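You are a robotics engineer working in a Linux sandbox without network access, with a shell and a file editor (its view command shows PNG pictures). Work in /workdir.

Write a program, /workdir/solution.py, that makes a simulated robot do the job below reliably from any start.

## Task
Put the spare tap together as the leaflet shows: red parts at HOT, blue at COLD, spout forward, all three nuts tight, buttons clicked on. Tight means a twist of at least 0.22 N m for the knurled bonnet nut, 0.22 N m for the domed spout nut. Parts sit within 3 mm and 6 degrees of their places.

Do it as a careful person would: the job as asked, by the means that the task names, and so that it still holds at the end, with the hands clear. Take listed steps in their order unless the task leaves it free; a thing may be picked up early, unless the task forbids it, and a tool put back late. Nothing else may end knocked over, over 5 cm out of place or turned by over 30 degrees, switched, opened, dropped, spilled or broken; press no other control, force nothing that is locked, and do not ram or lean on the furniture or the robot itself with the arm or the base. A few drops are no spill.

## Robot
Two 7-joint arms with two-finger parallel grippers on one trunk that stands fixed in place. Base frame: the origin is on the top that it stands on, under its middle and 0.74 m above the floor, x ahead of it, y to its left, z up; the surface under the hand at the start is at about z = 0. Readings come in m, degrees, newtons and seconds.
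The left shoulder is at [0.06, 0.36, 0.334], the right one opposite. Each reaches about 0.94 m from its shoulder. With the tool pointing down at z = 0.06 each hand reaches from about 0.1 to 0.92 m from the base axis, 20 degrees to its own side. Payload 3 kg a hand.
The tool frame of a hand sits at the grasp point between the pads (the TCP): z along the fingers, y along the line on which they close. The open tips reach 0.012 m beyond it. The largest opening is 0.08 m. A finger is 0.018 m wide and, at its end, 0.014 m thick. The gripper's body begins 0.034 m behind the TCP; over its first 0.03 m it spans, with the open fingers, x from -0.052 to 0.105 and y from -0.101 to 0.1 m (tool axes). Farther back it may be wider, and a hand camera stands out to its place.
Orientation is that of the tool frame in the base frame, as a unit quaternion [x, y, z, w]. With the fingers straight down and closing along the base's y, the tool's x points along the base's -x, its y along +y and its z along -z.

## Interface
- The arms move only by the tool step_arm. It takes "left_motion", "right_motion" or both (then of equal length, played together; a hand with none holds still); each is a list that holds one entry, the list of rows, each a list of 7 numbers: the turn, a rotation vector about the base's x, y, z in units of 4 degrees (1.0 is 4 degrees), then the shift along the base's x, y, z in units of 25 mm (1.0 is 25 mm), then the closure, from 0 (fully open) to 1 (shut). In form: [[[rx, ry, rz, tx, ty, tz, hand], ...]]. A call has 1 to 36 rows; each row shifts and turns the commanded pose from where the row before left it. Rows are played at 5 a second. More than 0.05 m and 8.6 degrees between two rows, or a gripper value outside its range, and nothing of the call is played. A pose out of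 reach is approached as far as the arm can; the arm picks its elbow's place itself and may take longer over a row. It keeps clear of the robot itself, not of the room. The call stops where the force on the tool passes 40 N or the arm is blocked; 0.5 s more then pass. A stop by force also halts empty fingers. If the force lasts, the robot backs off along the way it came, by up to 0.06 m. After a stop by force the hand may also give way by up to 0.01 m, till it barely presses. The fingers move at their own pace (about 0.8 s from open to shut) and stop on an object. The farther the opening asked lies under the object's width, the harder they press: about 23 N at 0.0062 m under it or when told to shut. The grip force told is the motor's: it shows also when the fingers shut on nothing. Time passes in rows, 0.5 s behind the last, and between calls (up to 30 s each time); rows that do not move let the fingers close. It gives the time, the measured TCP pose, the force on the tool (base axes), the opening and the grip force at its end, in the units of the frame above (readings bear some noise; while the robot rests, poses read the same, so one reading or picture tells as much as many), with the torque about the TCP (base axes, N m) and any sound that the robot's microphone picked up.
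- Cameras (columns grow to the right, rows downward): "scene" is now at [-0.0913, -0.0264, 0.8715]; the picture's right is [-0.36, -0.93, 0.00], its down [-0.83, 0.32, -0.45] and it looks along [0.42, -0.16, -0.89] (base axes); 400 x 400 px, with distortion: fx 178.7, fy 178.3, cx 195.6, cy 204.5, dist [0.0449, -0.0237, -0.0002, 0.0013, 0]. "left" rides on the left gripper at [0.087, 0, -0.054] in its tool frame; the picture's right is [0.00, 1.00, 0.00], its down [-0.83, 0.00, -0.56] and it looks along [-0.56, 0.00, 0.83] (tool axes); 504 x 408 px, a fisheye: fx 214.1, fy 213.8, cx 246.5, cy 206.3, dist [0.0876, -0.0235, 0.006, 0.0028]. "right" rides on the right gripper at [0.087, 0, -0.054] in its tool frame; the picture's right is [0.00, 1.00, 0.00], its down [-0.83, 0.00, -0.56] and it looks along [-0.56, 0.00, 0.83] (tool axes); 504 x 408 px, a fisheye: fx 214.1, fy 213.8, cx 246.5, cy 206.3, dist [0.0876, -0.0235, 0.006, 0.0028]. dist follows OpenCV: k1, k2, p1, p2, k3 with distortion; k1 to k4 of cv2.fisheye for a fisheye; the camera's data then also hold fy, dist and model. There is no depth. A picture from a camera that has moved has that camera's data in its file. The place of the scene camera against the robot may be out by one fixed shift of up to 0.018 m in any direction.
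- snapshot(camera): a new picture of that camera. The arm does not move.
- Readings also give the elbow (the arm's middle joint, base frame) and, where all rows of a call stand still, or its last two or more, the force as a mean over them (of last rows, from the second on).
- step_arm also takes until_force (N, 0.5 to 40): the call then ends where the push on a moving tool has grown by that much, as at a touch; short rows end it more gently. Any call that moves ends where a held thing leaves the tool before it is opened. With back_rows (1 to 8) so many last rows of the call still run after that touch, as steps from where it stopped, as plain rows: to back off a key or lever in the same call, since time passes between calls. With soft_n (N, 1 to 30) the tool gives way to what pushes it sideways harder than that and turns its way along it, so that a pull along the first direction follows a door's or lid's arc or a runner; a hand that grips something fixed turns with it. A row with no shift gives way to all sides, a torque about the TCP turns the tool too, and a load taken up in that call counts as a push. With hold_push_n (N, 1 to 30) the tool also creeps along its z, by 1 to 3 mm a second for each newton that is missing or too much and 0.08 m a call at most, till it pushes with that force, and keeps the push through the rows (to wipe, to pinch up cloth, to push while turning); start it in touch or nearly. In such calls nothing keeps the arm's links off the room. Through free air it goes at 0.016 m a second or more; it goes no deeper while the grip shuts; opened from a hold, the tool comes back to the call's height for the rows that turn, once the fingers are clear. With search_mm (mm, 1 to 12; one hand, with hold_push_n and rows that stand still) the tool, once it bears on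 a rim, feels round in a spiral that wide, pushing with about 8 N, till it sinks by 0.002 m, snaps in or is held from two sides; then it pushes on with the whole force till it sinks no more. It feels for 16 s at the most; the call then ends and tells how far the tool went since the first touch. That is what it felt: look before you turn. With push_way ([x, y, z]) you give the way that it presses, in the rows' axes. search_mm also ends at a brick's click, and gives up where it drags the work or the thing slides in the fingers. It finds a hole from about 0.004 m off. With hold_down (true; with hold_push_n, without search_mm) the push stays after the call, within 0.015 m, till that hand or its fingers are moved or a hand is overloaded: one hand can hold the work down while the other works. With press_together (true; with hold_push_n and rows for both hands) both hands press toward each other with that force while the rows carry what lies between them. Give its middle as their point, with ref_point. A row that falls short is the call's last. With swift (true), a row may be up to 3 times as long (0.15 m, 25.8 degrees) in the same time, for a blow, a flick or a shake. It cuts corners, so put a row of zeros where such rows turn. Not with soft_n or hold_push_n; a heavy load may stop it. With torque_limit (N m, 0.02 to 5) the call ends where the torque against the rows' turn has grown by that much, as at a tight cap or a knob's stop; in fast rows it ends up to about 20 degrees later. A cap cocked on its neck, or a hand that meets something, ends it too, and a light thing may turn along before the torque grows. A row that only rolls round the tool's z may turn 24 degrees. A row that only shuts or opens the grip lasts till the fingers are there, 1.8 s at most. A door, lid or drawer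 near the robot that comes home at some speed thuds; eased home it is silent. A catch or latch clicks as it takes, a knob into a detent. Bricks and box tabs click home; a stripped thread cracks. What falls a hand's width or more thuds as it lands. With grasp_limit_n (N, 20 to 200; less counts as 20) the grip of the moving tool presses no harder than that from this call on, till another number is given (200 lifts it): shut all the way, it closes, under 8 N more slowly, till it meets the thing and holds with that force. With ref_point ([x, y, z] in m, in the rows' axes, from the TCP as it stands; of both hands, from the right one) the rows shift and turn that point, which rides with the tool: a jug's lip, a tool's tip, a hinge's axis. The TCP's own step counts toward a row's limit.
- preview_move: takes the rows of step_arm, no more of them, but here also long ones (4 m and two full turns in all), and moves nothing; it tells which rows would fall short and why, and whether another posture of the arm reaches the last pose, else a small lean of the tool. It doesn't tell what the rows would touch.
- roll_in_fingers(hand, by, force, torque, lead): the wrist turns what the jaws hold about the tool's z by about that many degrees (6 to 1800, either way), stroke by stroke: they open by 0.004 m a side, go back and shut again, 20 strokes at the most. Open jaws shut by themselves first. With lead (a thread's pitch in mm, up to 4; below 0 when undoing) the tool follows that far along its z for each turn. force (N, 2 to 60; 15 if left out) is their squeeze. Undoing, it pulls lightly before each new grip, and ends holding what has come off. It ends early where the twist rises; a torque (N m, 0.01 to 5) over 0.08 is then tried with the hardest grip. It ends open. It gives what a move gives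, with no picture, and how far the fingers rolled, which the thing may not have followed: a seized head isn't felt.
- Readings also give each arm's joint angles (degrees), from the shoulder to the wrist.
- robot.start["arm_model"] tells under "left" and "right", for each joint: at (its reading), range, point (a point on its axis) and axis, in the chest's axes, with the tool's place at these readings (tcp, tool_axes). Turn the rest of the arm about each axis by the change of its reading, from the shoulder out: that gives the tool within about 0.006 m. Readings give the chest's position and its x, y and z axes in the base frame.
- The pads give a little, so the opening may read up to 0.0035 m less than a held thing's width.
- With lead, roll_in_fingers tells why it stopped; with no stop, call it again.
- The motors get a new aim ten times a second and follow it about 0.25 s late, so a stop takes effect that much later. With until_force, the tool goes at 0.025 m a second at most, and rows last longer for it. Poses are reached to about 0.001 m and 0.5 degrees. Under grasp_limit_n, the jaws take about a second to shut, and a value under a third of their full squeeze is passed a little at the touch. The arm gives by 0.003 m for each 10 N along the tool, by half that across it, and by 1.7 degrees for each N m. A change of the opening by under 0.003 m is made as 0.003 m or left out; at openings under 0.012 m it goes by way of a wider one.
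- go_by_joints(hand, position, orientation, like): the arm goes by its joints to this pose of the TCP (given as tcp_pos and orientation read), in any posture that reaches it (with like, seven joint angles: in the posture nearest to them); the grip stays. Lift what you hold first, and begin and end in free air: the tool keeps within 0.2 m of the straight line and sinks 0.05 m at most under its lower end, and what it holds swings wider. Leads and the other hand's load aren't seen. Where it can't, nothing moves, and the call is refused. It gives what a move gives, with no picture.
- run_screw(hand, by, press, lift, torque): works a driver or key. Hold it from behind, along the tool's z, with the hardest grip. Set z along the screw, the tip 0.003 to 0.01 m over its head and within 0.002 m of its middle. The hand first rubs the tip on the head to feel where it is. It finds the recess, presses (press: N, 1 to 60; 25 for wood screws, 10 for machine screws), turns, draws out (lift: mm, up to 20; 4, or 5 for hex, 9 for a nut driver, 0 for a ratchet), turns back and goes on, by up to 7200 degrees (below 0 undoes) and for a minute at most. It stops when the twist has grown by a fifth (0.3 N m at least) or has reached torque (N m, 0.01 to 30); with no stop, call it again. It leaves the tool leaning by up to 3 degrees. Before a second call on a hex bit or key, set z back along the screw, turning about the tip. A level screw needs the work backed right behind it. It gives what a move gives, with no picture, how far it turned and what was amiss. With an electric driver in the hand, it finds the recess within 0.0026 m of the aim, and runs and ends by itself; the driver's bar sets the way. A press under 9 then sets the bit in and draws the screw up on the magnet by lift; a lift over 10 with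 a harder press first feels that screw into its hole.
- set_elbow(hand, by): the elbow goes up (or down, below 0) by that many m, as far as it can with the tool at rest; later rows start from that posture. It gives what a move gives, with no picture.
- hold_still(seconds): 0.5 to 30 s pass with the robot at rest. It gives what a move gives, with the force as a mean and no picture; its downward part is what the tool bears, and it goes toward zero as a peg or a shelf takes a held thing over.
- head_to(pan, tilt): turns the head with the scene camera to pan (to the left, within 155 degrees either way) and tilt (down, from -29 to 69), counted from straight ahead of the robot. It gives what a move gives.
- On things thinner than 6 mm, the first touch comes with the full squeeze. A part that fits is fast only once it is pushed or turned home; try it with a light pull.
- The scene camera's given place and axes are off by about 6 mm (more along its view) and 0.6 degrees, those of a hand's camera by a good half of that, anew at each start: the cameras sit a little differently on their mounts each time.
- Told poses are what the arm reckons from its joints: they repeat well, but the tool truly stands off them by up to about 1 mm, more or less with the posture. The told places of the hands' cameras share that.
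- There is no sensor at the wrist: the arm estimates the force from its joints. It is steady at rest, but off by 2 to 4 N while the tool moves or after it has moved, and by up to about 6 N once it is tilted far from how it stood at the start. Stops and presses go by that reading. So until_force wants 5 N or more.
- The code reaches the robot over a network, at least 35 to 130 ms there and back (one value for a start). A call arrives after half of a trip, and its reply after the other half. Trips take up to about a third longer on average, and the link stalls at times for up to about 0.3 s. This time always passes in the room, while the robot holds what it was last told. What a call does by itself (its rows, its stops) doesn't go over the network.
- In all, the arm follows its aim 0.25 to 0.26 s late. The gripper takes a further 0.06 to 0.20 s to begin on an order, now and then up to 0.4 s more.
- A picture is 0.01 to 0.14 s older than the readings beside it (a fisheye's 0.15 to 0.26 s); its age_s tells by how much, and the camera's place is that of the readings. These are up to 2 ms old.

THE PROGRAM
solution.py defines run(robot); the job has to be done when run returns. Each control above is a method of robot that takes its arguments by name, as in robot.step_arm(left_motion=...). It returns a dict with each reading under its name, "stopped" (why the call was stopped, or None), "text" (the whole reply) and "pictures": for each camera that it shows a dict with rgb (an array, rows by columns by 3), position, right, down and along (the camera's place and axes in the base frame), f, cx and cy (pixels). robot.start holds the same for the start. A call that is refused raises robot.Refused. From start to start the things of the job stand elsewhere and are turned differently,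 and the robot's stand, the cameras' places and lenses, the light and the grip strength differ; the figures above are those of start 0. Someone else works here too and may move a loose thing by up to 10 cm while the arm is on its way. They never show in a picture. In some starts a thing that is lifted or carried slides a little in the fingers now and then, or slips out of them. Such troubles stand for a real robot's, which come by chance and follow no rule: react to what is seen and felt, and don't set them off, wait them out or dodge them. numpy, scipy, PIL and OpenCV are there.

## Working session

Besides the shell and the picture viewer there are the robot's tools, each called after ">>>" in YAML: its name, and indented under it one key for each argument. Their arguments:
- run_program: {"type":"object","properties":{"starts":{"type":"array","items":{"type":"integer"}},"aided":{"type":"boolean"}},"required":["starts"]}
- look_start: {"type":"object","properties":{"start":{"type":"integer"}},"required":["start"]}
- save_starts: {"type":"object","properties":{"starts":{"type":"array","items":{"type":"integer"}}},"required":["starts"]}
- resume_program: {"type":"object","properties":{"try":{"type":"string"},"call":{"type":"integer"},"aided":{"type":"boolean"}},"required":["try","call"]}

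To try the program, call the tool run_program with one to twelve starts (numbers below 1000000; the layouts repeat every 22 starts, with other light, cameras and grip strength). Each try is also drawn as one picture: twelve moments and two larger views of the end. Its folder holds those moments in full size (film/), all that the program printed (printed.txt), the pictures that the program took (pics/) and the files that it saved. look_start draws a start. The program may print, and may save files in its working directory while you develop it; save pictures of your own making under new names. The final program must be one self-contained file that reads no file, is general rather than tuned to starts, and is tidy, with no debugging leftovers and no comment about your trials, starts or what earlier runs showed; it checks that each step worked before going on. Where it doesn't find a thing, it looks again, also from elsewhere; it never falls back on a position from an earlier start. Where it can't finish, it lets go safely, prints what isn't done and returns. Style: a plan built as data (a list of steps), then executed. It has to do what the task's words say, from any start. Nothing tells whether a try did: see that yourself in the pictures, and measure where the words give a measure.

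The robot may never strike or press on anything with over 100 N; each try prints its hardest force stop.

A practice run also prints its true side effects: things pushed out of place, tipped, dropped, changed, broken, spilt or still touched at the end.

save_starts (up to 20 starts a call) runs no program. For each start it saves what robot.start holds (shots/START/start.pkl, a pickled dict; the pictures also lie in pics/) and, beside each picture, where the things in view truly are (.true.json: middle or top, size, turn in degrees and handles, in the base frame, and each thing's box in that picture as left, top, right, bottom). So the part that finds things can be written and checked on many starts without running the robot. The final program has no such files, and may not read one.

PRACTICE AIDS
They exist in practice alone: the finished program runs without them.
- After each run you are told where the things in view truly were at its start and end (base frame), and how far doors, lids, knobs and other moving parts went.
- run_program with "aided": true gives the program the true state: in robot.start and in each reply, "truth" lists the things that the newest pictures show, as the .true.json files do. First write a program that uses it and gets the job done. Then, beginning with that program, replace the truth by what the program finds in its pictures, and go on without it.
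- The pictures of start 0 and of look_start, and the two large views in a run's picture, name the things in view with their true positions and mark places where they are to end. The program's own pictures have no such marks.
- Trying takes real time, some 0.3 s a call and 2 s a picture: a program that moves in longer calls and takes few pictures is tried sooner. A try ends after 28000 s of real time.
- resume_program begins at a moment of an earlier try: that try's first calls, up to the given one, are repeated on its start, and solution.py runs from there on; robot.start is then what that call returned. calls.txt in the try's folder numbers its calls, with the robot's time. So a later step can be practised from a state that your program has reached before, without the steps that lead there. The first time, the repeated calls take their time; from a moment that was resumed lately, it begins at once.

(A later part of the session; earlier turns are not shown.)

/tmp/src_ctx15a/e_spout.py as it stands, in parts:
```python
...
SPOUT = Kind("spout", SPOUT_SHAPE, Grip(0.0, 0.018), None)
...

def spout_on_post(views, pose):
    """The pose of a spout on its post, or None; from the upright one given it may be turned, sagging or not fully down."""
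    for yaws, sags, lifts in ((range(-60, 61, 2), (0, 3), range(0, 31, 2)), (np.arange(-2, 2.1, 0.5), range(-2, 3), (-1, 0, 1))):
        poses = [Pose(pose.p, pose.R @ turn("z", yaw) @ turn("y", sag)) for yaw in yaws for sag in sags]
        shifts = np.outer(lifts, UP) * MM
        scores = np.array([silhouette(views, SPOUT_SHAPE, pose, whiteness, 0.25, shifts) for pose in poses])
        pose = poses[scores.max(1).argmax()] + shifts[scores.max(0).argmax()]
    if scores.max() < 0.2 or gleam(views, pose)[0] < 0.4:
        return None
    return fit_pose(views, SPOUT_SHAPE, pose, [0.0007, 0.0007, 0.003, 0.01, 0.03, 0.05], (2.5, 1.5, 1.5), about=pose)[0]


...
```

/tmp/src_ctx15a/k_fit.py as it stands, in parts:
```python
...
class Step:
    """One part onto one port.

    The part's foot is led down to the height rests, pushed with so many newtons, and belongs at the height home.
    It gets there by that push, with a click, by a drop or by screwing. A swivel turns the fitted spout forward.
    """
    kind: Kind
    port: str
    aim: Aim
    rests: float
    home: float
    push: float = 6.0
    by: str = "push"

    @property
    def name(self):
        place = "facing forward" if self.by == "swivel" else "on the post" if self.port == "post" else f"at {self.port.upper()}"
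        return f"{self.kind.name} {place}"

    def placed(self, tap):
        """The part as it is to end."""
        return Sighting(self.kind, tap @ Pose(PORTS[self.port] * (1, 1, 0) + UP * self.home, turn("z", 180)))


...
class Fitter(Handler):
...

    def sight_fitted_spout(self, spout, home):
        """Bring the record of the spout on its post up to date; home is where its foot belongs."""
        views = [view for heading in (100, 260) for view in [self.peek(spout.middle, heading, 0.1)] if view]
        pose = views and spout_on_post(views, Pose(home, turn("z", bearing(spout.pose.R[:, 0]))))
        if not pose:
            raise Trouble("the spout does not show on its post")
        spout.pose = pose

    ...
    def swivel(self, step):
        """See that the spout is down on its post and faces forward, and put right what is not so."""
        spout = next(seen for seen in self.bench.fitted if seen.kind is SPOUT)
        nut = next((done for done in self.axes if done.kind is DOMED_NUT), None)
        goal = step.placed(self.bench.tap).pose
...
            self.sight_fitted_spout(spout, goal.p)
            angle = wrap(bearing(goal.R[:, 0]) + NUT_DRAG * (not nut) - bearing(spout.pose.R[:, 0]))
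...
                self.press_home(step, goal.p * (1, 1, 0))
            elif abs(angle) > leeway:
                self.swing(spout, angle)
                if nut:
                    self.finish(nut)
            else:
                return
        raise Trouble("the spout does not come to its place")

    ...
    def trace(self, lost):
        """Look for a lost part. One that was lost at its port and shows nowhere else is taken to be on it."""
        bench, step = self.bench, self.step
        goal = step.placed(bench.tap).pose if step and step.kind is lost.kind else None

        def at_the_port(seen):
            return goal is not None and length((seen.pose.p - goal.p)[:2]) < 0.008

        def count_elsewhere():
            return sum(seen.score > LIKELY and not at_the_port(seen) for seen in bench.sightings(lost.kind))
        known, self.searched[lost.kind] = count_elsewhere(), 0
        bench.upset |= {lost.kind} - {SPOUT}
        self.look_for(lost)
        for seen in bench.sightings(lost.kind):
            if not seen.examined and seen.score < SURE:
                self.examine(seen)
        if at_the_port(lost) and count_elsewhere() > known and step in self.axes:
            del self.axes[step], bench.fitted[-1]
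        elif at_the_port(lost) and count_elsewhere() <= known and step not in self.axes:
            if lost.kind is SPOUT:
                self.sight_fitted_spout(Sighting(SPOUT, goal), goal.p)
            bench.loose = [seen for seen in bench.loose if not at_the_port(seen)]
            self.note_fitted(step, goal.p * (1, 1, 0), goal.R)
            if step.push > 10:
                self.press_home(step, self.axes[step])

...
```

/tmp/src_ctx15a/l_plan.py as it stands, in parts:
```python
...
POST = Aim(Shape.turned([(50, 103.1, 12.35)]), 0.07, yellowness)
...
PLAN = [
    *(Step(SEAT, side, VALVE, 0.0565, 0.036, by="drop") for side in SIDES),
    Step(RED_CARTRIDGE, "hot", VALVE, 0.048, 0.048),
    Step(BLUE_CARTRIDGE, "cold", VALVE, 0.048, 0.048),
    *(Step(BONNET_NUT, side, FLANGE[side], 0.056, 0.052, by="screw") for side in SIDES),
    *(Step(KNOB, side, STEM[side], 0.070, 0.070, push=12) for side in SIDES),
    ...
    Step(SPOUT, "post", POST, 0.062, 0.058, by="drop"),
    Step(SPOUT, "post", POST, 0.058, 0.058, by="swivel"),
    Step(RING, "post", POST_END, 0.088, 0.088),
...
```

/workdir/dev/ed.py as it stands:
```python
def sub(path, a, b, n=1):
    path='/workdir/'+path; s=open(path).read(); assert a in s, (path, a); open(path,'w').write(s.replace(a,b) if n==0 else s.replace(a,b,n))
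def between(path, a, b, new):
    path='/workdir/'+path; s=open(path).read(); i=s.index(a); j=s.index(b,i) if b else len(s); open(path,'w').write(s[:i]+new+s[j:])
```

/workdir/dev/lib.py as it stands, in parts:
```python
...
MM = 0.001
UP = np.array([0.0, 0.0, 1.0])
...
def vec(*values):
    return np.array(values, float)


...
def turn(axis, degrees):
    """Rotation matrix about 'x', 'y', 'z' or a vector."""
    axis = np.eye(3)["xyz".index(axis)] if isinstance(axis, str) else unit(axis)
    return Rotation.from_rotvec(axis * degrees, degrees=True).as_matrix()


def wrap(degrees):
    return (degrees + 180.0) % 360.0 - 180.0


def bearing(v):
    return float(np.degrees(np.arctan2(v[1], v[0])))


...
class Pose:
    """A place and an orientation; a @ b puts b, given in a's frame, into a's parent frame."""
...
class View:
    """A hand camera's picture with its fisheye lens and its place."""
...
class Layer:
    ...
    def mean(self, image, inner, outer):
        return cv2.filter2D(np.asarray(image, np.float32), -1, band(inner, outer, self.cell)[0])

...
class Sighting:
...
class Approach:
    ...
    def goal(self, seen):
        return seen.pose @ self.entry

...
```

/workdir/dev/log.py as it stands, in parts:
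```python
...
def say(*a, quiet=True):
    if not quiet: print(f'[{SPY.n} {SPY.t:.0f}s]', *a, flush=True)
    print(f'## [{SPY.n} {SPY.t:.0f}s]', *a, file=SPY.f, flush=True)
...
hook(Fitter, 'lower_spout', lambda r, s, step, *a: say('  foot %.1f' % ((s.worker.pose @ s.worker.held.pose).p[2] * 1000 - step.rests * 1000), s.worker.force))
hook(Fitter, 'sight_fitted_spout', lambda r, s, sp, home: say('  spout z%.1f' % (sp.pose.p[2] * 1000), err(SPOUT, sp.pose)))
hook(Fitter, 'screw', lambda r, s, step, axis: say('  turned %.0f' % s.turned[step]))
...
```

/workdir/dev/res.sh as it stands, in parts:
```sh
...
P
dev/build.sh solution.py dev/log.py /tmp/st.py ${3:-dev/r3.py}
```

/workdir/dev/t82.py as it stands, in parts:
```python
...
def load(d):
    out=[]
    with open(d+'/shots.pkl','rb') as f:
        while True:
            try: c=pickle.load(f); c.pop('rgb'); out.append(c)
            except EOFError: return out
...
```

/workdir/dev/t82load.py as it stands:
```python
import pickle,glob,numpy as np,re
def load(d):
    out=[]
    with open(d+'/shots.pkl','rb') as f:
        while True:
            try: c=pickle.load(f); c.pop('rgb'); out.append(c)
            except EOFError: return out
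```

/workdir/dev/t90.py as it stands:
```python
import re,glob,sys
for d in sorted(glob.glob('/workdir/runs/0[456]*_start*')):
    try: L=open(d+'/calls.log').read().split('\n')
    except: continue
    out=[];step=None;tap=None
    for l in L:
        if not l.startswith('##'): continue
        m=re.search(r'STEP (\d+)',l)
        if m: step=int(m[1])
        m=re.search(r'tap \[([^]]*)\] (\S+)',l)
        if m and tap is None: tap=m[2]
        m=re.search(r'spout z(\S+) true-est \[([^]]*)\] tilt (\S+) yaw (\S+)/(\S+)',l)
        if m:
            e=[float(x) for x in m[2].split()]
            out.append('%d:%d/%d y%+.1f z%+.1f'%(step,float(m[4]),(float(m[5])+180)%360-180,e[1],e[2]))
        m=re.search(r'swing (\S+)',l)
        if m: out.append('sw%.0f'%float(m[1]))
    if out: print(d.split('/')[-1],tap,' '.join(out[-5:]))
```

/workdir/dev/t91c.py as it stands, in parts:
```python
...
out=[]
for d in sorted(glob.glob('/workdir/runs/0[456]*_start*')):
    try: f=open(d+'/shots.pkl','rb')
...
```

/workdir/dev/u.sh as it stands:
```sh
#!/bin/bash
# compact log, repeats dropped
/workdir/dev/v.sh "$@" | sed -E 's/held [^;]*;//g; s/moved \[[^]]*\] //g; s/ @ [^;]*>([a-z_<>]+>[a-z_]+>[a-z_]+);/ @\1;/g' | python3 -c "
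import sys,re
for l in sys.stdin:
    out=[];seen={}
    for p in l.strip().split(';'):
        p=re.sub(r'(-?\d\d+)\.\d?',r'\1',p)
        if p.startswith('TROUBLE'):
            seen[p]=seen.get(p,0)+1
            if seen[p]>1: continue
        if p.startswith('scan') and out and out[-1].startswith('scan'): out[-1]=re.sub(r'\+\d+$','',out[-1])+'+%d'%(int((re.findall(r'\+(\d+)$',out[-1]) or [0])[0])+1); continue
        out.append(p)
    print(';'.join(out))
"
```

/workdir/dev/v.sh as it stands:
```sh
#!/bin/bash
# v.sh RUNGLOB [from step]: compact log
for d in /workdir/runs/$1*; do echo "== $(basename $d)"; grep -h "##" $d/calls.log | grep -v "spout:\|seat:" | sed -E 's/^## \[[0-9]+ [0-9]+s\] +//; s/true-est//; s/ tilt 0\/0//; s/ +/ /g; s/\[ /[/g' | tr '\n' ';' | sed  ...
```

>>> run_program:
  starts: [142,143,133,140,149,141]
  aided: true

```text
start 142: the program ran to its end; ended at 1721 s after 1122 calls; force stops 1, the hardest at 40 N; side effects: none; picture: runs/063_start142/film.png
truly, at the start (base frame, m): rubber valve seat middle [0.445, -0.006, 0.006], turned 133.0 degrees; red cartridge middle [0.291, -0.215, 0.03], turned 122.0 degrees; acrylic knob middle [0.326, -0.052, 0.016], turned -61.0 degrees; rubber valve seat middle [0.291, -0.324, 0.006], turned 58.0 degrees; blue cartridge middle [0.311, 0.168, 0.03], turned 94.0 degrees; acrylic knob middle [0.215, -0.216, 0.016], turned 112.0 degrees; spray diverter middle [0.47, 0.108, 0.017], turned 38.0 degrees; nylon bearing ring middle [0.195, -0.377, 0.004], turned 180.0 degrees; nylon bearing ring middle [0.223, -0.299, 0.004], turned 22.0 degrees; swivel spout middle [0.344, -0.344, 0.016], turned -97.0 degrees; knurled bonnet nut middle [0.059, -0.124, 0.008], turned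 117.0 degrees; red index button middle [0.332, -0.148, 0.005], turned 145.0 degrees; knurled bonnet nut middle [0.272, 0.08, 0.008], turned 20.0 degrees; blue index button middle [0.342, -0.276, 0.005], turned -83.0 degrees; domed spout nut middle [0.362, 0.057, 0.013], turned 135.0 degrees; spout rest middle [0.347, -0.446, 0.023], turned -89.0 degrees
truly, at the end (base frame, m): acrylic knob middle [0.44, -0.302, 0.086], turned -108.0 degrees; blue cartridge middle [0.44, -0.302, 0.078], turned 38.0 degrees; acrylic knob middle [0.44, -0.098, 0.086], turned 125.0 degrees; nylon bearing ring middle [0.441, -0.2, 0.092], turned -131.0 degrees; nylon bearing ring middle [0.44, -0.2, 0.054], turned 54.0 degrees; swivel spout middle [0.36, -0.199, 0.094], turned -91.0 degrees; knurled bonnet nut middle [0.44, -0.302, 0.06], turned 46.0 degrees; blue index button middle [0.44, -0.302, 0.107], turned -59.0 degrees; domed spout nut middle [0.44, -0.2, 0.109], turned -139.0 degrees; can opener shell middle [0.31, 0.558, 0.054], turned -90.0 degrees; large drive gear middle [0.395, 0.76, 0.009], turned -90.0 degrees; iron foot weight middle [0.45, 0.55, 0.016], turned 0.0 degrees; spout rest middle [0.36, -0.443, 0.023], turned -90.0 degrees
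Trouble: no arm finds a way to the bearing ring.
Trouble: no arm finds a way to the bearing ring.
Trouble: no arm finds a way to the bearing ring.
The tap is assembled.
[1122 1721s] end

start 143: the program ran to its end; ended at 3362 s after 2144 calls; force stops 0; side effects: none; picture: runs/063_start143/film.png
truly, at the start (base frame, m): rubber valve seat middle [0.434, -0.147, 0.006], turned -47.0 degrees; red cartridge middle [0.156, -0.242, 0.03], turned -147.0 degrees; acrylic knob middle [0.342, -0.374, 0.016], turned -34.0 degrees; rubber valve seat middle [0.305, -0.247, 0.006], turned 49.0 degrees; blue cartridge middle [0.132, -0.188, 0.03], turned -69.0 degrees; acrylic knob middle [0.536, -0.096, 0.016], turned 73.0 degrees; spray diverter middle [0.391, -0.225, 0.017], turned 127.0 degrees; nylon bearing ring middle [0.19, -0.463, 0.004], turned -129.0 degrees; nylon bearing ring middle [0.364, -0.512, 0.004], turned -110.0 degrees; swivel spout middle [0.243, -0.549, 0.016], turned 96.0 degrees; knurled bonnet nut middle [0.278, -0.146, 0.008], turned 12.0 degrees; red index button middle [0.271, -0.496, 0.005], turned 12.0 degrees; knurled bonnet nut middle [0.203, -0.081, 0.008], turned -50.0 degrees; domed spout nut middle [0.426, 0.013, 0.013], turned -149.0 degrees; can opener leaflet middle [0.629, 0.19, 0.133], turned -90.0 degrees; micro switch block middle [0.435, 0.07, 0.012], turned -90.0 degrees
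truly, at the end (base frame, m): red cartridge middle [0.441, -0.298, 0.078], turned 128.0 degrees; acrylic knob middle [0.44, -0.503, 0.086], turned -42.0 degrees; blue cartridge middle [0.44, -0.502, 0.078], turned 111.0 degrees; acrylic knob middle [0.44, -0.298, 0.086], turned 56.0 degrees; spray diverter middle [0.44, -0.4, 0.097], turned 89.0 degrees; nylon bearing ring middle [0.441, -0.4, 0.054], turned -151.0 degrees; nylon bearing ring middle [0.44, -0.4, 0.093], turned -100.0 degrees; swivel spout middle [0.359, -0.399, 0.091], turned -90.0 degrees; knurled bonnet nut middle [0.44, -0.502, 0.06], turned 57.0 degrees; red index button middle [0.441, -0.298, 0.107], turned 65.0 degrees; knurled bonnet nut middle [0.44, -0.298, 0.06], turned -9.0 degrees; blue index button middle [0.44, -0.502, 0.107], turned -169.0 degrees; domed spout nut middle [0.426, 0.013, 0.013], turned -149.0 degrees; motor rotor middle [0.31, 0.557, 0.046], turned -90.0 degrees; spout rest middle [0.317, -0.642, 0.023], turned -89.0 degrees; shaft holder middle [0.31, 0.605, 0.01], turned -90.0 degrees
Trouble: the hand does not get down to the bearing ring.
Trouble: the spout does not come to its place.
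Trouble: the spout does not come to its place.
Trouble: the spout does not come to its place.
Trouble: the spout does not come to its place.
Trouble: the spout does not come to its place.
Trouble: the spout does not come to its place.
Trouble: the spout does not come to its place.
Trouble: the spout does not come to its place.
Trouble: the spout does not come to its place.
Trouble: the spout does not come to its place.
Not done: spout facing forward.
Not done: domed nut on the post.
Not done: spout facing forward.
[2144 3362s] end

start 133: the program ran to its end; ended at 1220 s after 891 calls; force stops 0; side effects: none; picture: runs/063_start133/film.png
truly, at the start (base frame, m): rubber valve seat middle [0.314, -0.313, 0.006], turned 6.0 degrees; red cartridge middle [0.44, 0.117, 0.03], turned 144.0 degrees; acrylic knob middle [0.212, 0.067, 0.016], turned -176.0 degrees; rubber valve seat middle [0.228, -0.234, 0.006], turned -4.0 degrees; blue cartridge middle [0.309, -0.07, 0.03], turned 24.0 degrees; acrylic knob middle [0.424, 0.013, 0.016], turned 65.0 degrees; spray diverter middle [0.337, -0.209, 0.017], turned -21.0 degrees; nylon bearing ring middle [0.122, -0.071, 0.004], turned 136.0 degrees; nylon bearing ring middle [0.255, -0.283, 0.004], turned -2.0 degrees; swivel spout middle [0.379, -0.444, 0.025], turned -31.0 degrees; knurled bonnet nut middle [0.274, 0.067, 0.008], turned -108.0 degrees; red index button middle [0.36, -0.308, 0.005], turned -75.0 degrees; knurled bonnet nut middle [0.315, 0.167, 0.008], turned 53.0 degrees; blue index button middle [0.317, -0.256, 0.005], turned -40.0 degrees; domed spout nut middle [0.338, 0.003, 0.013], turned -110.0 degrees; tap leaflet middle [0.626, -0.21, 0.133], turned -89.0 degrees
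truly, at the end (base frame, m): red cartridge middle [0.44, -0.098, 0.078], turned 126.0 degrees; acrylic knob middle [0.44, -0.098, 0.086], turned 151.0 degrees; acrylic knob middle [0.44, -0.302, 0.086], turned 38.0 degrees; spray diverter middle [0.44, -0.2, 0.097], turned -21.0 degrees; nylon bearing ring middle [0.44, -0.2, 0.054], turned 139.0 degrees; nylon bearing ring middle [0.441, -0.2, 0.092], turned 70.0 degrees; swivel spout middle [0.36, -0.201, 0.094], turned -89.0 degrees; knurled bonnet nut middle [0.44, -0.302, 0.06], turned -68.0 degrees; red index button middle [0.44, -0.098, 0.107], turned -22.0 degrees; knurled bonnet nut middle [0.44, -0.098, 0.06], turned 155.0 degrees; blue index button middle [0.44, -0.302, 0.107], turned -36.0 degrees; domed spout nut middle [0.44, -0.2, 0.109], turned -27.0 degrees; can opener shell middle [0.31, 0.558, 0.054], turned -90.0 degrees; large drive gear middle [0.395, 0.76, 0.009], turned -90.0 degrees; iron foot weight middle [0.45, 0.55, 0.016], turned 0.0 degrees; spout rest middle [0.382, -0.442, 0.023], turned -94.0 degrees
The tap is assembled.
[891 1220s] end

start 140: the program ran to its end; ended at 1283 s after 883 calls; force stops 0; side effects: none; picture: runs/063_start140/film.png
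truly, at the start (base frame, m): rubber valve seat middle [0.501, -0.313, 0.006], turned 126.0 degrees; red cartridge middle [0.103, 0.109, 0.03], turned -172.0 degrees; acrylic knob middle [0.29, 0.224, 0.016], turned -84.0 degrees; rubber valve seat middle [0.196, -0.295, 0.006], turned -162.0 degrees; blue cartridge middle [0.218, 0.132, 0.03], turned 32.0 degrees; acrylic knob middle [0.551, 0.167, 0.016], turned 78.0 degrees; spray diverter middle [0.195, -0.136, 0.017], turned -71.0 degrees; nylon bearing ring middle [0.301, -0.179, 0.004], turned -119.0 degrees; nylon bearing ring middle [0.178, -0.074, 0.004], turned 88.0 degrees; swivel spout middle [0.346, -0.378, 0.025], turned -152.0 degrees; knurled bonnet nut middle [0.319, 0.015, 0.008], turned 4.0 degrees; red index button middle [0.265, -0.259, 0.005], turned -24.0 degrees; knurled bonnet nut middle [0.318, 0.131, 0.008], turned -89.0 degrees; blue index button middle [0.335, -0.253, 0.005], turned 29.0 degrees; domed spout nut middle [0.407, 0.073, 0.013], turned -124.0 degrees; tap leaflet middle [0.633, -0.103, 0.133], turned -90.0 degrees
truly, at the end (base frame, m): acrylic knob middle [0.441, -0.048, 0.086], turned -111.0 degrees; blue cartridge middle [0.441, -0.252, 0.078], turned -25.0 degrees; acrylic knob middle [0.441, -0.252, 0.086], turned 50.0 degrees; spray diverter middle [0.44, -0.15, 0.097], turned -98.0 degrees; nylon bearing ring middle [0.44, -0.15, 0.054], turned 9.0 degrees; swivel spout middle [0.36, -0.151, 0.094], turned -89.0 degrees; knurled bonnet nut middle [0.44, -0.252, 0.06], turned 13.0 degrees; red index button middle [0.44, -0.048, 0.107], turned -11.0 degrees; knurled bonnet nut middle [0.44, -0.048, 0.06], turned 12.0 degrees; blue index button middle [0.441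, -0.252, 0.107], turned 31.0 degrees; domed spout nut middle [0.44, -0.15, 0.109], turned -3.0 degrees; can opener shell middle [0.31, 0.608, 0.054], turned -90.0 degrees; shaft holder middle [0.31, 0.855, 0.01], turned -90.0 degrees; iron foot weight middle [0.45, 0.6, 0.016], turned 0.0 degrees; large drive gear middle [0.395, 0.81, 0.009], turned -90.0 degrees
The tap is assembled.
[883 1283s] end

start 149: the program ran to its end; ended at 2779 s after 1693 calls; force stops 0; side effects: none; picture: runs/063_start149/film.png
truly, at the start (base frame, m): rubber valve seat middle [0.281, 0.051, 0.006], turned 156.0 degrees; acrylic knob middle [0.226, -0.197, 0.016], turned 94.0 degrees; rubber valve seat middle [0.506, 0.175, 0.006], turned -154.0 degrees; blue cartridge middle [0.214, 0.217, 0.03], turned 163.0 degrees; acrylic knob middle [0.375, 0.118, 0.016], turned 114.0 degrees; nylon bearing ring middle [0.107, -0.237, 0.004], turned 3.0 degrees; nylon bearing ring middle [0.261, -0.099, 0.004], turned 76.0 degrees; swivel spout middle [0.278, -0.357, 0.032], turned -29.0 degrees; knurled bonnet nut middle [0.3, 0.165, 0.008], turned 50.0 degrees; red index button middle [0.306, -0.165, 0.005], turned -55.0 degrees; knurled bonnet nut middle [0.34, 0.039, 0.008], turned -114.0 degrees; blue index button middle [0.3, -0.269, 0.005], turned -175.0 degrees; domed spout nut middle [0.576, 0.112, 0.013], turned 1.0 degrees; tap leaflet middle [0.564, -0.156, 0.133], turned -87.0 degrees; can opener leaflet middle [0.579, 0.44, 0.133], turned -90.0 degrees; micro switch block middle [0.385, 0.32, 0.012], turned -90.0 degrees
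truly, at the end (base frame, m): acrylic knob middle [0.39, -0.047, 0.086], turned 96.0 degrees; blue cartridge middle [0.39, -0.251, 0.078], turned 107.0 degrees; acrylic knob middle [0.39, -0.251, 0.086], turned -83.0 degrees; swivel spout middle [0.31, -0.152, 0.094], turned -89.0 degrees; knurled bonnet nut middle [0.39, -0.252, 0.06], turned 138.0 degrees; domed spout nut middle [0.39, -0.15, 0.109], turned -108.0 degrees; can opener shell middle [0.26, 0.608, 0.054], turned -90.0 degrees; iron foot weight middle [0.4, 0.6, 0.016], turned 0.0 degrees; pump leaflet middle [0.579, -0.727, 0.133], turned -90.0 degrees; percolator leaflet middle [0.579, -0.952, 0.523], turned -90.0 degrees; spout rest middle [0.303, -0.395, 0.023], turned -90.0 degrees
Trouble: the right arm was stopped: stopped in row 3 (right hand): the held thing left the tool; the commanded pose is now the measured one.
Trouble: the right arm was stopped: stopped in row 4 (right hand): the held thing left the tool; the commanded pose is now the measured one.
Trouble: the right arm was stopped: stopped in row 5 (right hand): the held thing left the tool; the commanded pose is now the measured one.
Trouble: the right arm was stopped: stopped in row 4 (right hand): the held thing left the tool; the commanded pose is now the measured one.
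Trouble: the right arm was stopped: stopped in row 7 (right hand): the held thing left the tool; the commanded pose is now the measured one.
Trouble: the left hand finds no bare spot for the spout.
Trouble: the right arm was stopped: stopped in row 31 (right hand): the held thing left the tool; the commanded pose is now the measured one.
The tap is assembled.
[1693 2779s] end

start 141: the program ran to its end; ended at 1771 s after 1139 calls; force stops 0; side effects: none; picture: runs/063_start141/film.png
truly, at the start (base frame, m): rubber valve seat middle [0.449, 0.056, 0.006], turned 38.0 degrees; red cartridge middle [0.161, 0.018, 0.03], turned 41.0 degrees; acrylic knob middle [0.396, -0.023, 0.016], turned 72.0 degrees; rubber valve seat middle [0.309, -0.184, 0.006], turned -160.0 degrees; blue cartridge middle [0.057, 0.066, 0.03], turned -18.0 degrees; acrylic knob middle [0.332, 0.13, 0.016], turned -125.0 degrees; spray diverter middle [0.143, -0.192, 0.017], turned 47.0 degrees; nylon bearing ring middle [0.06, -0.11, 0.004], turned 87.0 degrees; nylon bearing ring middle [0.089, -0.207, 0.004], turned 7.0 degrees; swivel spout middle [0.316, -0.44, 0.052], turned -98.0 degrees; knurled bonnet nut middle [0.328, 0.011, 0.008], turned 122.0 degrees; red index button middle [0.237, -0.323, 0.005], turned -25.0 degrees; knurled bonnet nut middle [0.261, 0.035, 0.008], turned -155.0 degrees; blue index button middle [0.23, -0.284, 0.005], turned -95.0 degrees; domed spout nut middle [0.303, -0.072, 0.013], turned -150.0 degrees; tap leaflet middle [0.563, -0.219, 0.133], turned -90.0 degrees
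truly, at the end (base frame, m): acrylic knob middle [0.39, -0.352, 0.086], turned 16.0 degrees; acrylic knob middle [0.39, -0.148, 0.086], turned -152.0 degrees; nylon bearing ring middle [0.391, -0.25, 0.092], turned 49.0 degrees; nylon bearing ring middle [0.39, -0.25, 0.054], turned -20.0 degrees; swivel spout middle [0.31, -0.25, 0.094], turned -90.0 degrees; knurled bonnet nut middle [0.39, -0.352, 0.06], turned 159.0 degrees; blue index button middle [0.39, -0.352, 0.107], turned -92.0 degrees; domed spout nut middle [0.39, -0.25, 0.109], turned -68.0 degrees; motor rotor middle [0.26, 0.707, 0.046], turned -90.0 degrees; shaft holder middle [0.26, 0.755, 0.01], turned -90.0 degrees; large drive gear middle [0.345, 0.71, 0.009], turned -90.0 degrees; can opener shell middle [0.26, 0.508, 0.054], turned -90.0 degrees; spout rest middle [0.301, -0.457, 0.023], turned -115.0 degrees; iron foot weight middle [0.4, 0.5, 0.016], turned 0.0 degrees
Trouble: the spout does not come to its place.
Trouble: the spout does not come to its place.
The tap is assembled.
[1139 1771s] end
```

```bash
cd /workdir; python dev/t90.py | tail -6; dev/u.sh 063_start143 12 | cut -c1-1100 | head -8; dev/u.sh 063_start141 12 | cut -c1-1100
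```

```text
063_start133 0.23 13:-88/-87 y-0.2 z-1.0 15:-88/-85 y+3.1 z-8.3 sw-2 15:-87/-87 y+0.2 z-1.9 17:-89/-88 y-0.5 z-1.7
063_start140 0.03 13:-87/-87 y+0.7 z-1.2 15:-87/-87 y+1.4 z-1.3 17:-89/-89 y+0.2 z-1.8
063_start141 -0.07 15:-88/-88 y+0.7 z-2.4 15:-88/-88 y-0.7 z-0.2 17:-90/-88 y+1.2 z-2.4 sw-2 17:-90/-89 y+1.3 z-2.2
063_start142 0.01 15:-88/-85 y+5.5 z-10.0 15:-89/-86 y+4.9 z-8.8 15:-89/-86 y+5.2 z-10.8 15:-89/-89 y+0.7 z-1.1 17:-91/-91 y+1.3 z-2.1
063_start143 0.01 15:-90/-91 y-0.6 z-8.3 15:-90/-91 y+0.1 z-8.5 15:-90/-90 y+1.6 z-4.5 15:-91/-91 y-0.3 z-8.0 15:-91/-91 y-0.3 z-8.3
063_start149 -0.01 15:-88/-89 y-0.5 z+0.2 sw2 15:-87/-87 y+0.2 z-4.4 15:-87/-87 y+0.6 z+0.0 17:-89/-89 y+0.5 z-0.5
== 063_start143
12 spout on the post;close spout [299 -58] right lean9 0.62 [-0.2 0.3 -0.7] tilt 11/10 yaw 90/90;foot 0.0 [-0.7 -2.7 -4. ];
13 spout facing forward;spout z59 [-0.2 -0.6 -0.8] tilt 2/2 yaw -125/234;swing 38;spout z58 [-0.4 0.4 -0.2] tilt 3/2 yaw -88/-88;
14 bearing ring on the post;close bearing ring [364 -511] right lean22 0.79 [-0.6 0.1 0. ];TROUBLE the hand does not get down to the bearing ring @fetch>take>come_down;
14 bearing ring on the post;close bearing ring [364 -512] right lean22 0.83 [-0.7 -0.1 0. ];c20 ;port [0.8 0.2];foot 1.6 [-1.8 1.4 -0.8] ;done [0.1 -0.3 1. ] tilt 3/0;
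15 spout facing forward;spout z67 [-0.5 -0.8 -8.8] tilt 3/2 yaw -89/-89;PRESS;spout z68 [-1.4 2.7 -14 ] tilt 3/1 yaw -89/-88;PRESS;spout z67 [-0.1 -0.5 -8.9] tilt 3/2 yaw -90/270;PRESS;spout z66 [-0.2 -0.3 -9.3] tilt 3/2 yaw -90/269;PRESS;spout z67 [0.8 0.7 -4.2] tilt 3/6 yaw -90/-90;PRESS;spout z66 [-0.7 2.5 -12] tilt 3/1 yaw -90/-88;PRESS;TROUBLE the spout does not come to its place @ _run_code>carry_out>swivel;
15 spout facing forward;spout z67 [-0.5 -1. -8.5] tilt 3/2 yaw -90/269;PRESS;spout z66 [-0.7 -1.2 -8.2] tilt 3/2 yaw -90/269;PRESS;spout z66 [-0.6 0.3 -7.8] tilt 3/2 yaw -90/269;PRESS;spout z66 [-0.5 -0.2 -8.4] tilt 3/2 yaw -90/269;PRESS;spout z66 [-0.8 0. -8.4] tilt 3/2 yaw -90/269;PRESS;spout z66 [-0.2 -0.9 -8.4] tilt 3/2 yaw -90/269;PRESS;TROUBLE the spout does not come to its place @ _run_code>carry_out>swivel;
15 spout facing forward;spout z66 [-0.9 -0.6 -8.1] tilt 3/2 yaw -90/269;PRESS;spout z66 [-0.7 0. -8.2] tilt 3/2 yaw -90/269;PRESS;spout z66 [-0.7 -0.4 -8.1] tilt 3/2 yaw -91/269;PRESS;spout z66 [-0.6 -0.5 -8.5] tilt 3/2 yaw -91/269;PRESS;spout z66 [-0.7 -1. -8.3] tilt 3/2 yaw -91/269;PRESS;spout z66 [-0.9 -0.6 -8.5] tilt 3/2 yaw -91/269;PRESS;TROUBLE the spout does not come to its place @ _run_code>carry_out>swivel;
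== 063_start141
12 spout on the post;close spout [394 -451] right lean21 0.99 [0.8 0.2 -0.7] yaw -98/262;c10 unsuited;scan [344 -652 22];set aside spout [277 -612 2. ];close spout [277 -612] right lean10 0.90 [-1.2 -0.5 1.1] tilt 11/10 yaw 60/60;foot -1.8 [-0.3 0. -1.6];
13 spout facing forward;spout z57 [-1. 0.6 -0.3] tilt 2/1 yaw -129/231;swing 41;spout z58 [-0.6 0.6 -1.2] tilt 3/1 yaw -88/-87;
14 bearing ring on the post;close bearing ring [60 -110] left lean15 0.90 [0.9 0.1 0. ];c12 unsuited;set aside bearing ring [248 20 0.];close bearing ring [248 20] right lean0 0.97 [0.4 -0.4 0. ];port [-0.3 0.3];foot 1.5 [-1.4 0.4 1.5] ;done [-0.2 -0.4 1. ] tilt 3/0;
15 spout facing forward;spout z64 [-2. 4.2 -9.8] tilt 3/1 yaw -88/-85;PRESS;spout z63 [-2.1 4.9 -8.6] tilt 3/1 yaw -88/-85;PRESS;spout z67 [-0.7 4.5 -9.3] tilt 3/3 yaw -88/-85;PRESS;spout z65 [-0.8 4.5 -8.4] tilt 3/1 yaw -88/-86;PRESS;spout z65 [-1. 4.4 -8.8] tilt 3/1 yaw -89/-85;PRESS;spout z65 [-0.8 3.9 -8.4] tilt 3/1 yaw -89/-86;PRESS;TROUBLE the spout does not come to its place @ _run_code>carry_out>swivel;
15 spout facing forward;spout z66 [-0.7 4.6 -8.9] tilt 3/2 yaw -89/-86;PRESS;spout z58 [-0.7 0.2 -0.1] tilt 3/2 yaw -89/-89;swing 1.7;spout z64 [0.3 1.2 -3.2] tilt 2/5 yaw -88/-88;PRESS;spout z67 [-0.1 -0.5 -4.9] tilt 2/5 yaw -87/-87;PRESS;spout z67 [-0. 0.5 -4.7] tilt 2/6 yaw -88/-87;PRESS;spout z63 [0.5 0.7 -2.4] tilt 2/4 yaw -88/-88;PRESS;TROUBLE the spout does not come to its place @ _run_code>carry_out>swivel;
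15 spout facing forward;spout z58 [-1.1 -0.7 -0.2] tilt 3/2 yaw -88/-88;
16 domed nut on the post;close domed nut [302 -72] right lean0 0.84 [1.3 -0.6 -0. ];port [-0.2 -0.2];foot 0.3 [-0.7 -0.1 0.1] ;turned 1111;done [-0.4 0.1 0. ];
17 spout facing forward;spout z57 [-1.3 1.2 -2.4] tilt 0/2 yaw -90/-88;swing -1.9;turned 1144;done [-0.4 0.1 0. ];spout z57 [-1.5 1.3 -2.2] tilt 0/2 yaw -90/-89;end;
```

```bash
cd /workdir; PYTHONPATH=dev python - <<'E'
from ed import *
between('src/e_spout.py','def spout_on_post','        shifts = np.outer(lifts','''def spout_on_post(views, pose, lift):
    """The pose of a spout on its post, or None; from the upright one given it may be turned, sag and stand higher by lift."""
    coarse = range(-60, 61, 2), (0, 3), np.arange(0, lift + MM, 2 * MM)
    fine = np.arange(-2, 2.1, 0.5), range(-2, 3), vec(-1, 0, 1) * MM
    for yaws, sags, lifts in (coarse, fine):
        poses = [Pose(pose.p, pose.R @ turn("z", yaw) @ turn("y", sag)) for yaw in yaws for sag in sags]
''')
sub('src/e_spout.py','shifts = np.outer(lifts, UP) * MM','shifts = np.outer(lifts, UP)')
sub('src/e_spout.py','[0.0007, 0.0007, 0.003, 0.01, 0.03, 0.05]','[0.0007, 0.0007, 0.001, 0.01, 0.03, 0.05]')
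sub('src/k_fit.py','''    def sight_fitted_spout(self, spout, home):
        """Bring the record of the spout on its post up to date; home is where its foot belongs."""''','''    def sight_fitted_spout(self, spout, home, lift):
        """Bring the record of the spout on its post up to date; its foot may be above its home by as much as lift."""''')
sub('src/k_fit.py','bearing(spout.pose.R[:, 0]))))\n        if not pose','bearing(spout.pose.R[:, 0]))), lift)\n        if not pose')
sub('src/k_fit.py','self.sight_fitted_spout(spout, goal.p)','self.sight_fitted_spout(spout, goal.p, step.rests - step.home)')
sub('src/k_fit.py','self.sight_fitted_spout(Sighting(SPOUT, goal), goal.p)','self.sight_fitted_spout(Sighting(SPOUT, goal), goal.p, SPOUT.height)')
sub('src/k_fit.py','if spout.pose.p[2] > step.home + 0.005 and not nut:','if min(spout.pose.p[2], step.rests) > step.home + 0.005 and leeway < 1.5:')
sub('src/l_plan.py','Step(SPOUT, "post", POST, 0.058, 0.058, by="swivel")','Step(SPOUT, "post", POST, 0.088, 0.058, by="swivel")')
sub('src/k_fit.py','''A swivel turns the fitted spout forward.
''','''A swivel turns the fitted spout forward,
    and pushes it down if it has stuck on its way, at a height up to rests.
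''')
sub('dev/log.py',"lambda r, s, sp, home: say('  spout z","lambda r, s, sp, *a: say('  spout z")
E
dev/build.sh dev/lib.py; cd dev; export OMP_NUM_THREADS=1 OPENBLAS_NUM_THREADS=1; sed -i "s#0\[456\]\*_start#06[13]_start#" t91c.py; python t91c.py; cat > t91.py <<'E'
from lib import *
import pickle,time,sys
o=pickle.load(open('/tmp/fitted.pkl','rb'))
def V(c):
    c=dict(c); c['rgb']=cv2.imdecode(c['rgb'],1)
    return View(c,c['p'],c['opening'],c['cor'],c['gain'])
R=[]
for n,tap,sp,S in o:
    home=PLAN[13].placed(Pose(*tap)).pose; k=0
    for a,b in zip(S[::2],S[1::2]):
        T=[t for t in a['truth']+b['truth'] if 'swivel spout' in t['name']]
        if not T or b['n']-a['n']>12: continue
        k+=1
        if k>14: break
        t=T[0]; va,vb=V(a),V(b)
        p=spout_on_post([va,vb],Pose(home.p,turn('z',bearing(home.R[:,0]))),0.03*(a['step']==13))
        if p is None: print(n,a['step']); continue
        R.append([min(a['step'],16),wrap(t['yaw']-bearing(p.R[:,0])-90),*((t['centre']-p@vec(.08,0,.036))*1000)[1:],p.p[2]*1000])
R=np.array(R); np.set_printoptions(precision=2,suppress=True,linewidth=150)
for st in (13,15,16):
    r=R[R[:,0]==st]; print(st,len(r)); print(' mean',r.mean(0)); print(' sd  ',r.std(0)); print(' min ',r.min(0)); print(' max ',r.max(0))
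E
python t91.py; cd ..; sed -n '/def swivel/,/def finish/p' src/k_fit.py
```

```text
12 248
dict_keys(['position', 'right', 'down', 'along', 'f', 'cx', 'cy', 'fy', 'dist', 'model', 'age_s', 'rgb', 'p', 'R', 'opening', 'cor', 'gain', 'side', 'q', 'tag', 'n', 'truth', 'step', 'held'])
13 28
 mean [13.   -0.12  0.46 -1.28 67.3 ]
 sd   [ 0.    0.44  0.53  0.89 10.88]
 min  [13.   -0.97 -0.81 -3.54 56.55]
 max  [13.    0.71  1.9   0.   81.36]
15 35
 mean [15.    0.06  0.12 -0.8  57.91]
 sd   [0.   0.53 0.71 1.33 0.55]
 min  [15.   -1.54 -1.54 -4.84 56.71]
 max  [15.    1.52  1.69  0.5  58.94]
16 10
 mean [16.   -0.07  0.14 -1.19 57.73]
 sd   [0.   0.42 0.68 0.52 0.48]
 min  [16.   -0.66 -1.35 -2.06 57.02]
 max  [16.    0.71  1.18 -0.37 58.43]
    def swivel(self, step):
        """See that the spout is down on its post and faces forward, and put right what is not so."""
        spout = next(seen for seen in self.bench.fitted if seen.kind is SPOUT)
        nut = next((done for done in self.axes if done.kind is DOMED_NUT), None)
        goal = step.placed(self.bench.tap).pose
        for leeway in (1.8, 2.5, 4, 5) if nut else (1.1, 1.1, 1.1, 1.5, 2, 3):
            self.sight_fitted_spout(spout, goal.p, step.rests - step.home)
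            angle = wrap(bearing(goal.R[:, 0]) + NUT_DRAG * (not nut) - bearing(spout.pose.R[:, 0]))
            if min(spout.pose.p[2], step.rests) > step.home + 0.005 and leeway < 1.5:
                self.press_home(step, goal.p * (1, 1, 0))
            elif abs(angle) > leeway:
                self.swing(spout, angle)
                if nut:
                    self.finish(nut)
            else:
                return
        raise Trouble("the spout does not come to its place")

    def finish(self, step):
```

```bash
cd /workdir; dev/u.sh 063_start142 | grep -n "TROUBLE" | cut -c1-900; dev/u.sh 063_start149 | grep "TROUBLE" | cut -c1-700; cd dev; python - <<'E'
from t82load import load
last=None
for c in load('../runs/063_start141'):
    for t in c['truth'] or []:
        if 'spout rest' in t['name']:
            k=(t['centre'],t['yaw'])
            if k!=last: print(c['n'],c['step'],c['tag'],k)
            last=k
E
```

```text
17:14 bearing ring on the post;TROUBLE no arm finds a way to the bearing ring @fetch>take>come_down;
18:14 bearing ring on the post;TROUBLE no arm finds a way to the bearing ring @fetch>shove>come_down;
19:14 bearing ring on the post;scan [194 -377 3.5];TROUBLE no arm finds a way to the bearing ring @fetch>take>come_down;
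tap [390 -150 0.] -0.01 [array([1.9, 1.6, 1.4, 5.7, 9.9, -3.7]), array([-1.5, -3.8, 2.1, 5.7, -7.7, 0.1])];scan [279 -350 26]+3;close spout [310 -279] right lean26 0.73 [0. 0.6 2.2] tilt 18/18 yaw -29/-30;c19 unsuited;TROUBLE the right arm was stopped: stopped in row 3 (right hand): the  th @set_aside>try_go>follow;scan [296 -348 133];traced spout [326 -277 110] [(0.58, array([283, -352, 21]), False)] truly [(array([286, -360, 25]), 48)] ;examined blue button 0.88 [112 -181 4.6] -> 0.89 [0.2 1. 0. ];
4 bonnet nut at HOT;close bonnet nut [300 165] right lean0 0.95 [-0.2 0. 0. ];TROUBLE the right arm was stopped: stopped in row 4 (right hand): the  th @come_over>try_go>follow;scan [300 165 139];traced bonnet nut [300 165 132] [(0.91, array([339, 38, 6.]), False), (0.9, array([298, 163, 6.]), False)] truly [(array([298, 163, 8.]), 0), (array([340, 39, 8.]), 0)] ;
5 bonnet nut at COLD;examined bonnet nut 0.90 [298 163 7. ] -> 0.81 [-0.4 0.9 0. ];close bonnet nut [298 162] right lean0 0.95 [-0.2 0.8 0. ];TROUBLE the right arm was stopped: stopped in row 5 (right hand): the  th @take>move>follow;scan [298 162 46];traced bonnet nut [298 162 39] [(0.91, array([312, 168, 6.]), False)] truly [(array([314, 169, 8.]), 0), (array([390, -48, 60]), 0)] ;
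7 knob at COLD;close knob [374 117] right lean0 0.56 [0.4 2. 0. ];TROUBLE the right arm was stopped: stopped in row 4 (right hand): the  th @come_over>try_go>follow;scan [374 116 152]+1;examined knob 0.36 [201 232 22] -> None;traced knob [374 116 137] [(0.66, array([367, 113, 14]), False)] truly [(array([390, -47, 86]), 1), (array([367, 114, 16]), 0)] ;
7 knob at COLD;examined knob 0.66 [367 113 15 ] -> 0.66 [-0.1 0.4 0. ];close knob [367 113] right lean0 0.67 [-0.4 1.7 0. ];TROUBLE the right arm was stopped: stopped in row 7 (right hand): the  th @come_over>try_go>follow;scan [406 8.8 159];traced knob [406 8.9 144] [(0.8, array([412, 88, 22]), True)] truly [(array([390, -47, 86]), 1), (array([412, 90, 23]), 90)] ;
12 spout on the post;close spout [271 -273 ] left lean20 0.33 [-0.3 -1.2 0.8] tilt 48/49 yaw 1.0/-9;c17 unsuited;passed right station 124 roll -74;TROUBLE the left hand finds no bare spot for the spout @ carry_out>fetch>set_aside;passed left station 85 roll 126;passed right station 40 roll -24;TROUBLE the right arm was stopped: stopped in row 31 (right hand): the  t @set_aside>try_go>follow;scan [376 164 331];traced spout [376 85 314] [(0.69, array([358, 110, 14]), False)] truly [(array([365, 111, 15]), 90)] ;
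41 None sweep ([0.301, -0.457, 0.023], -115.0)
```

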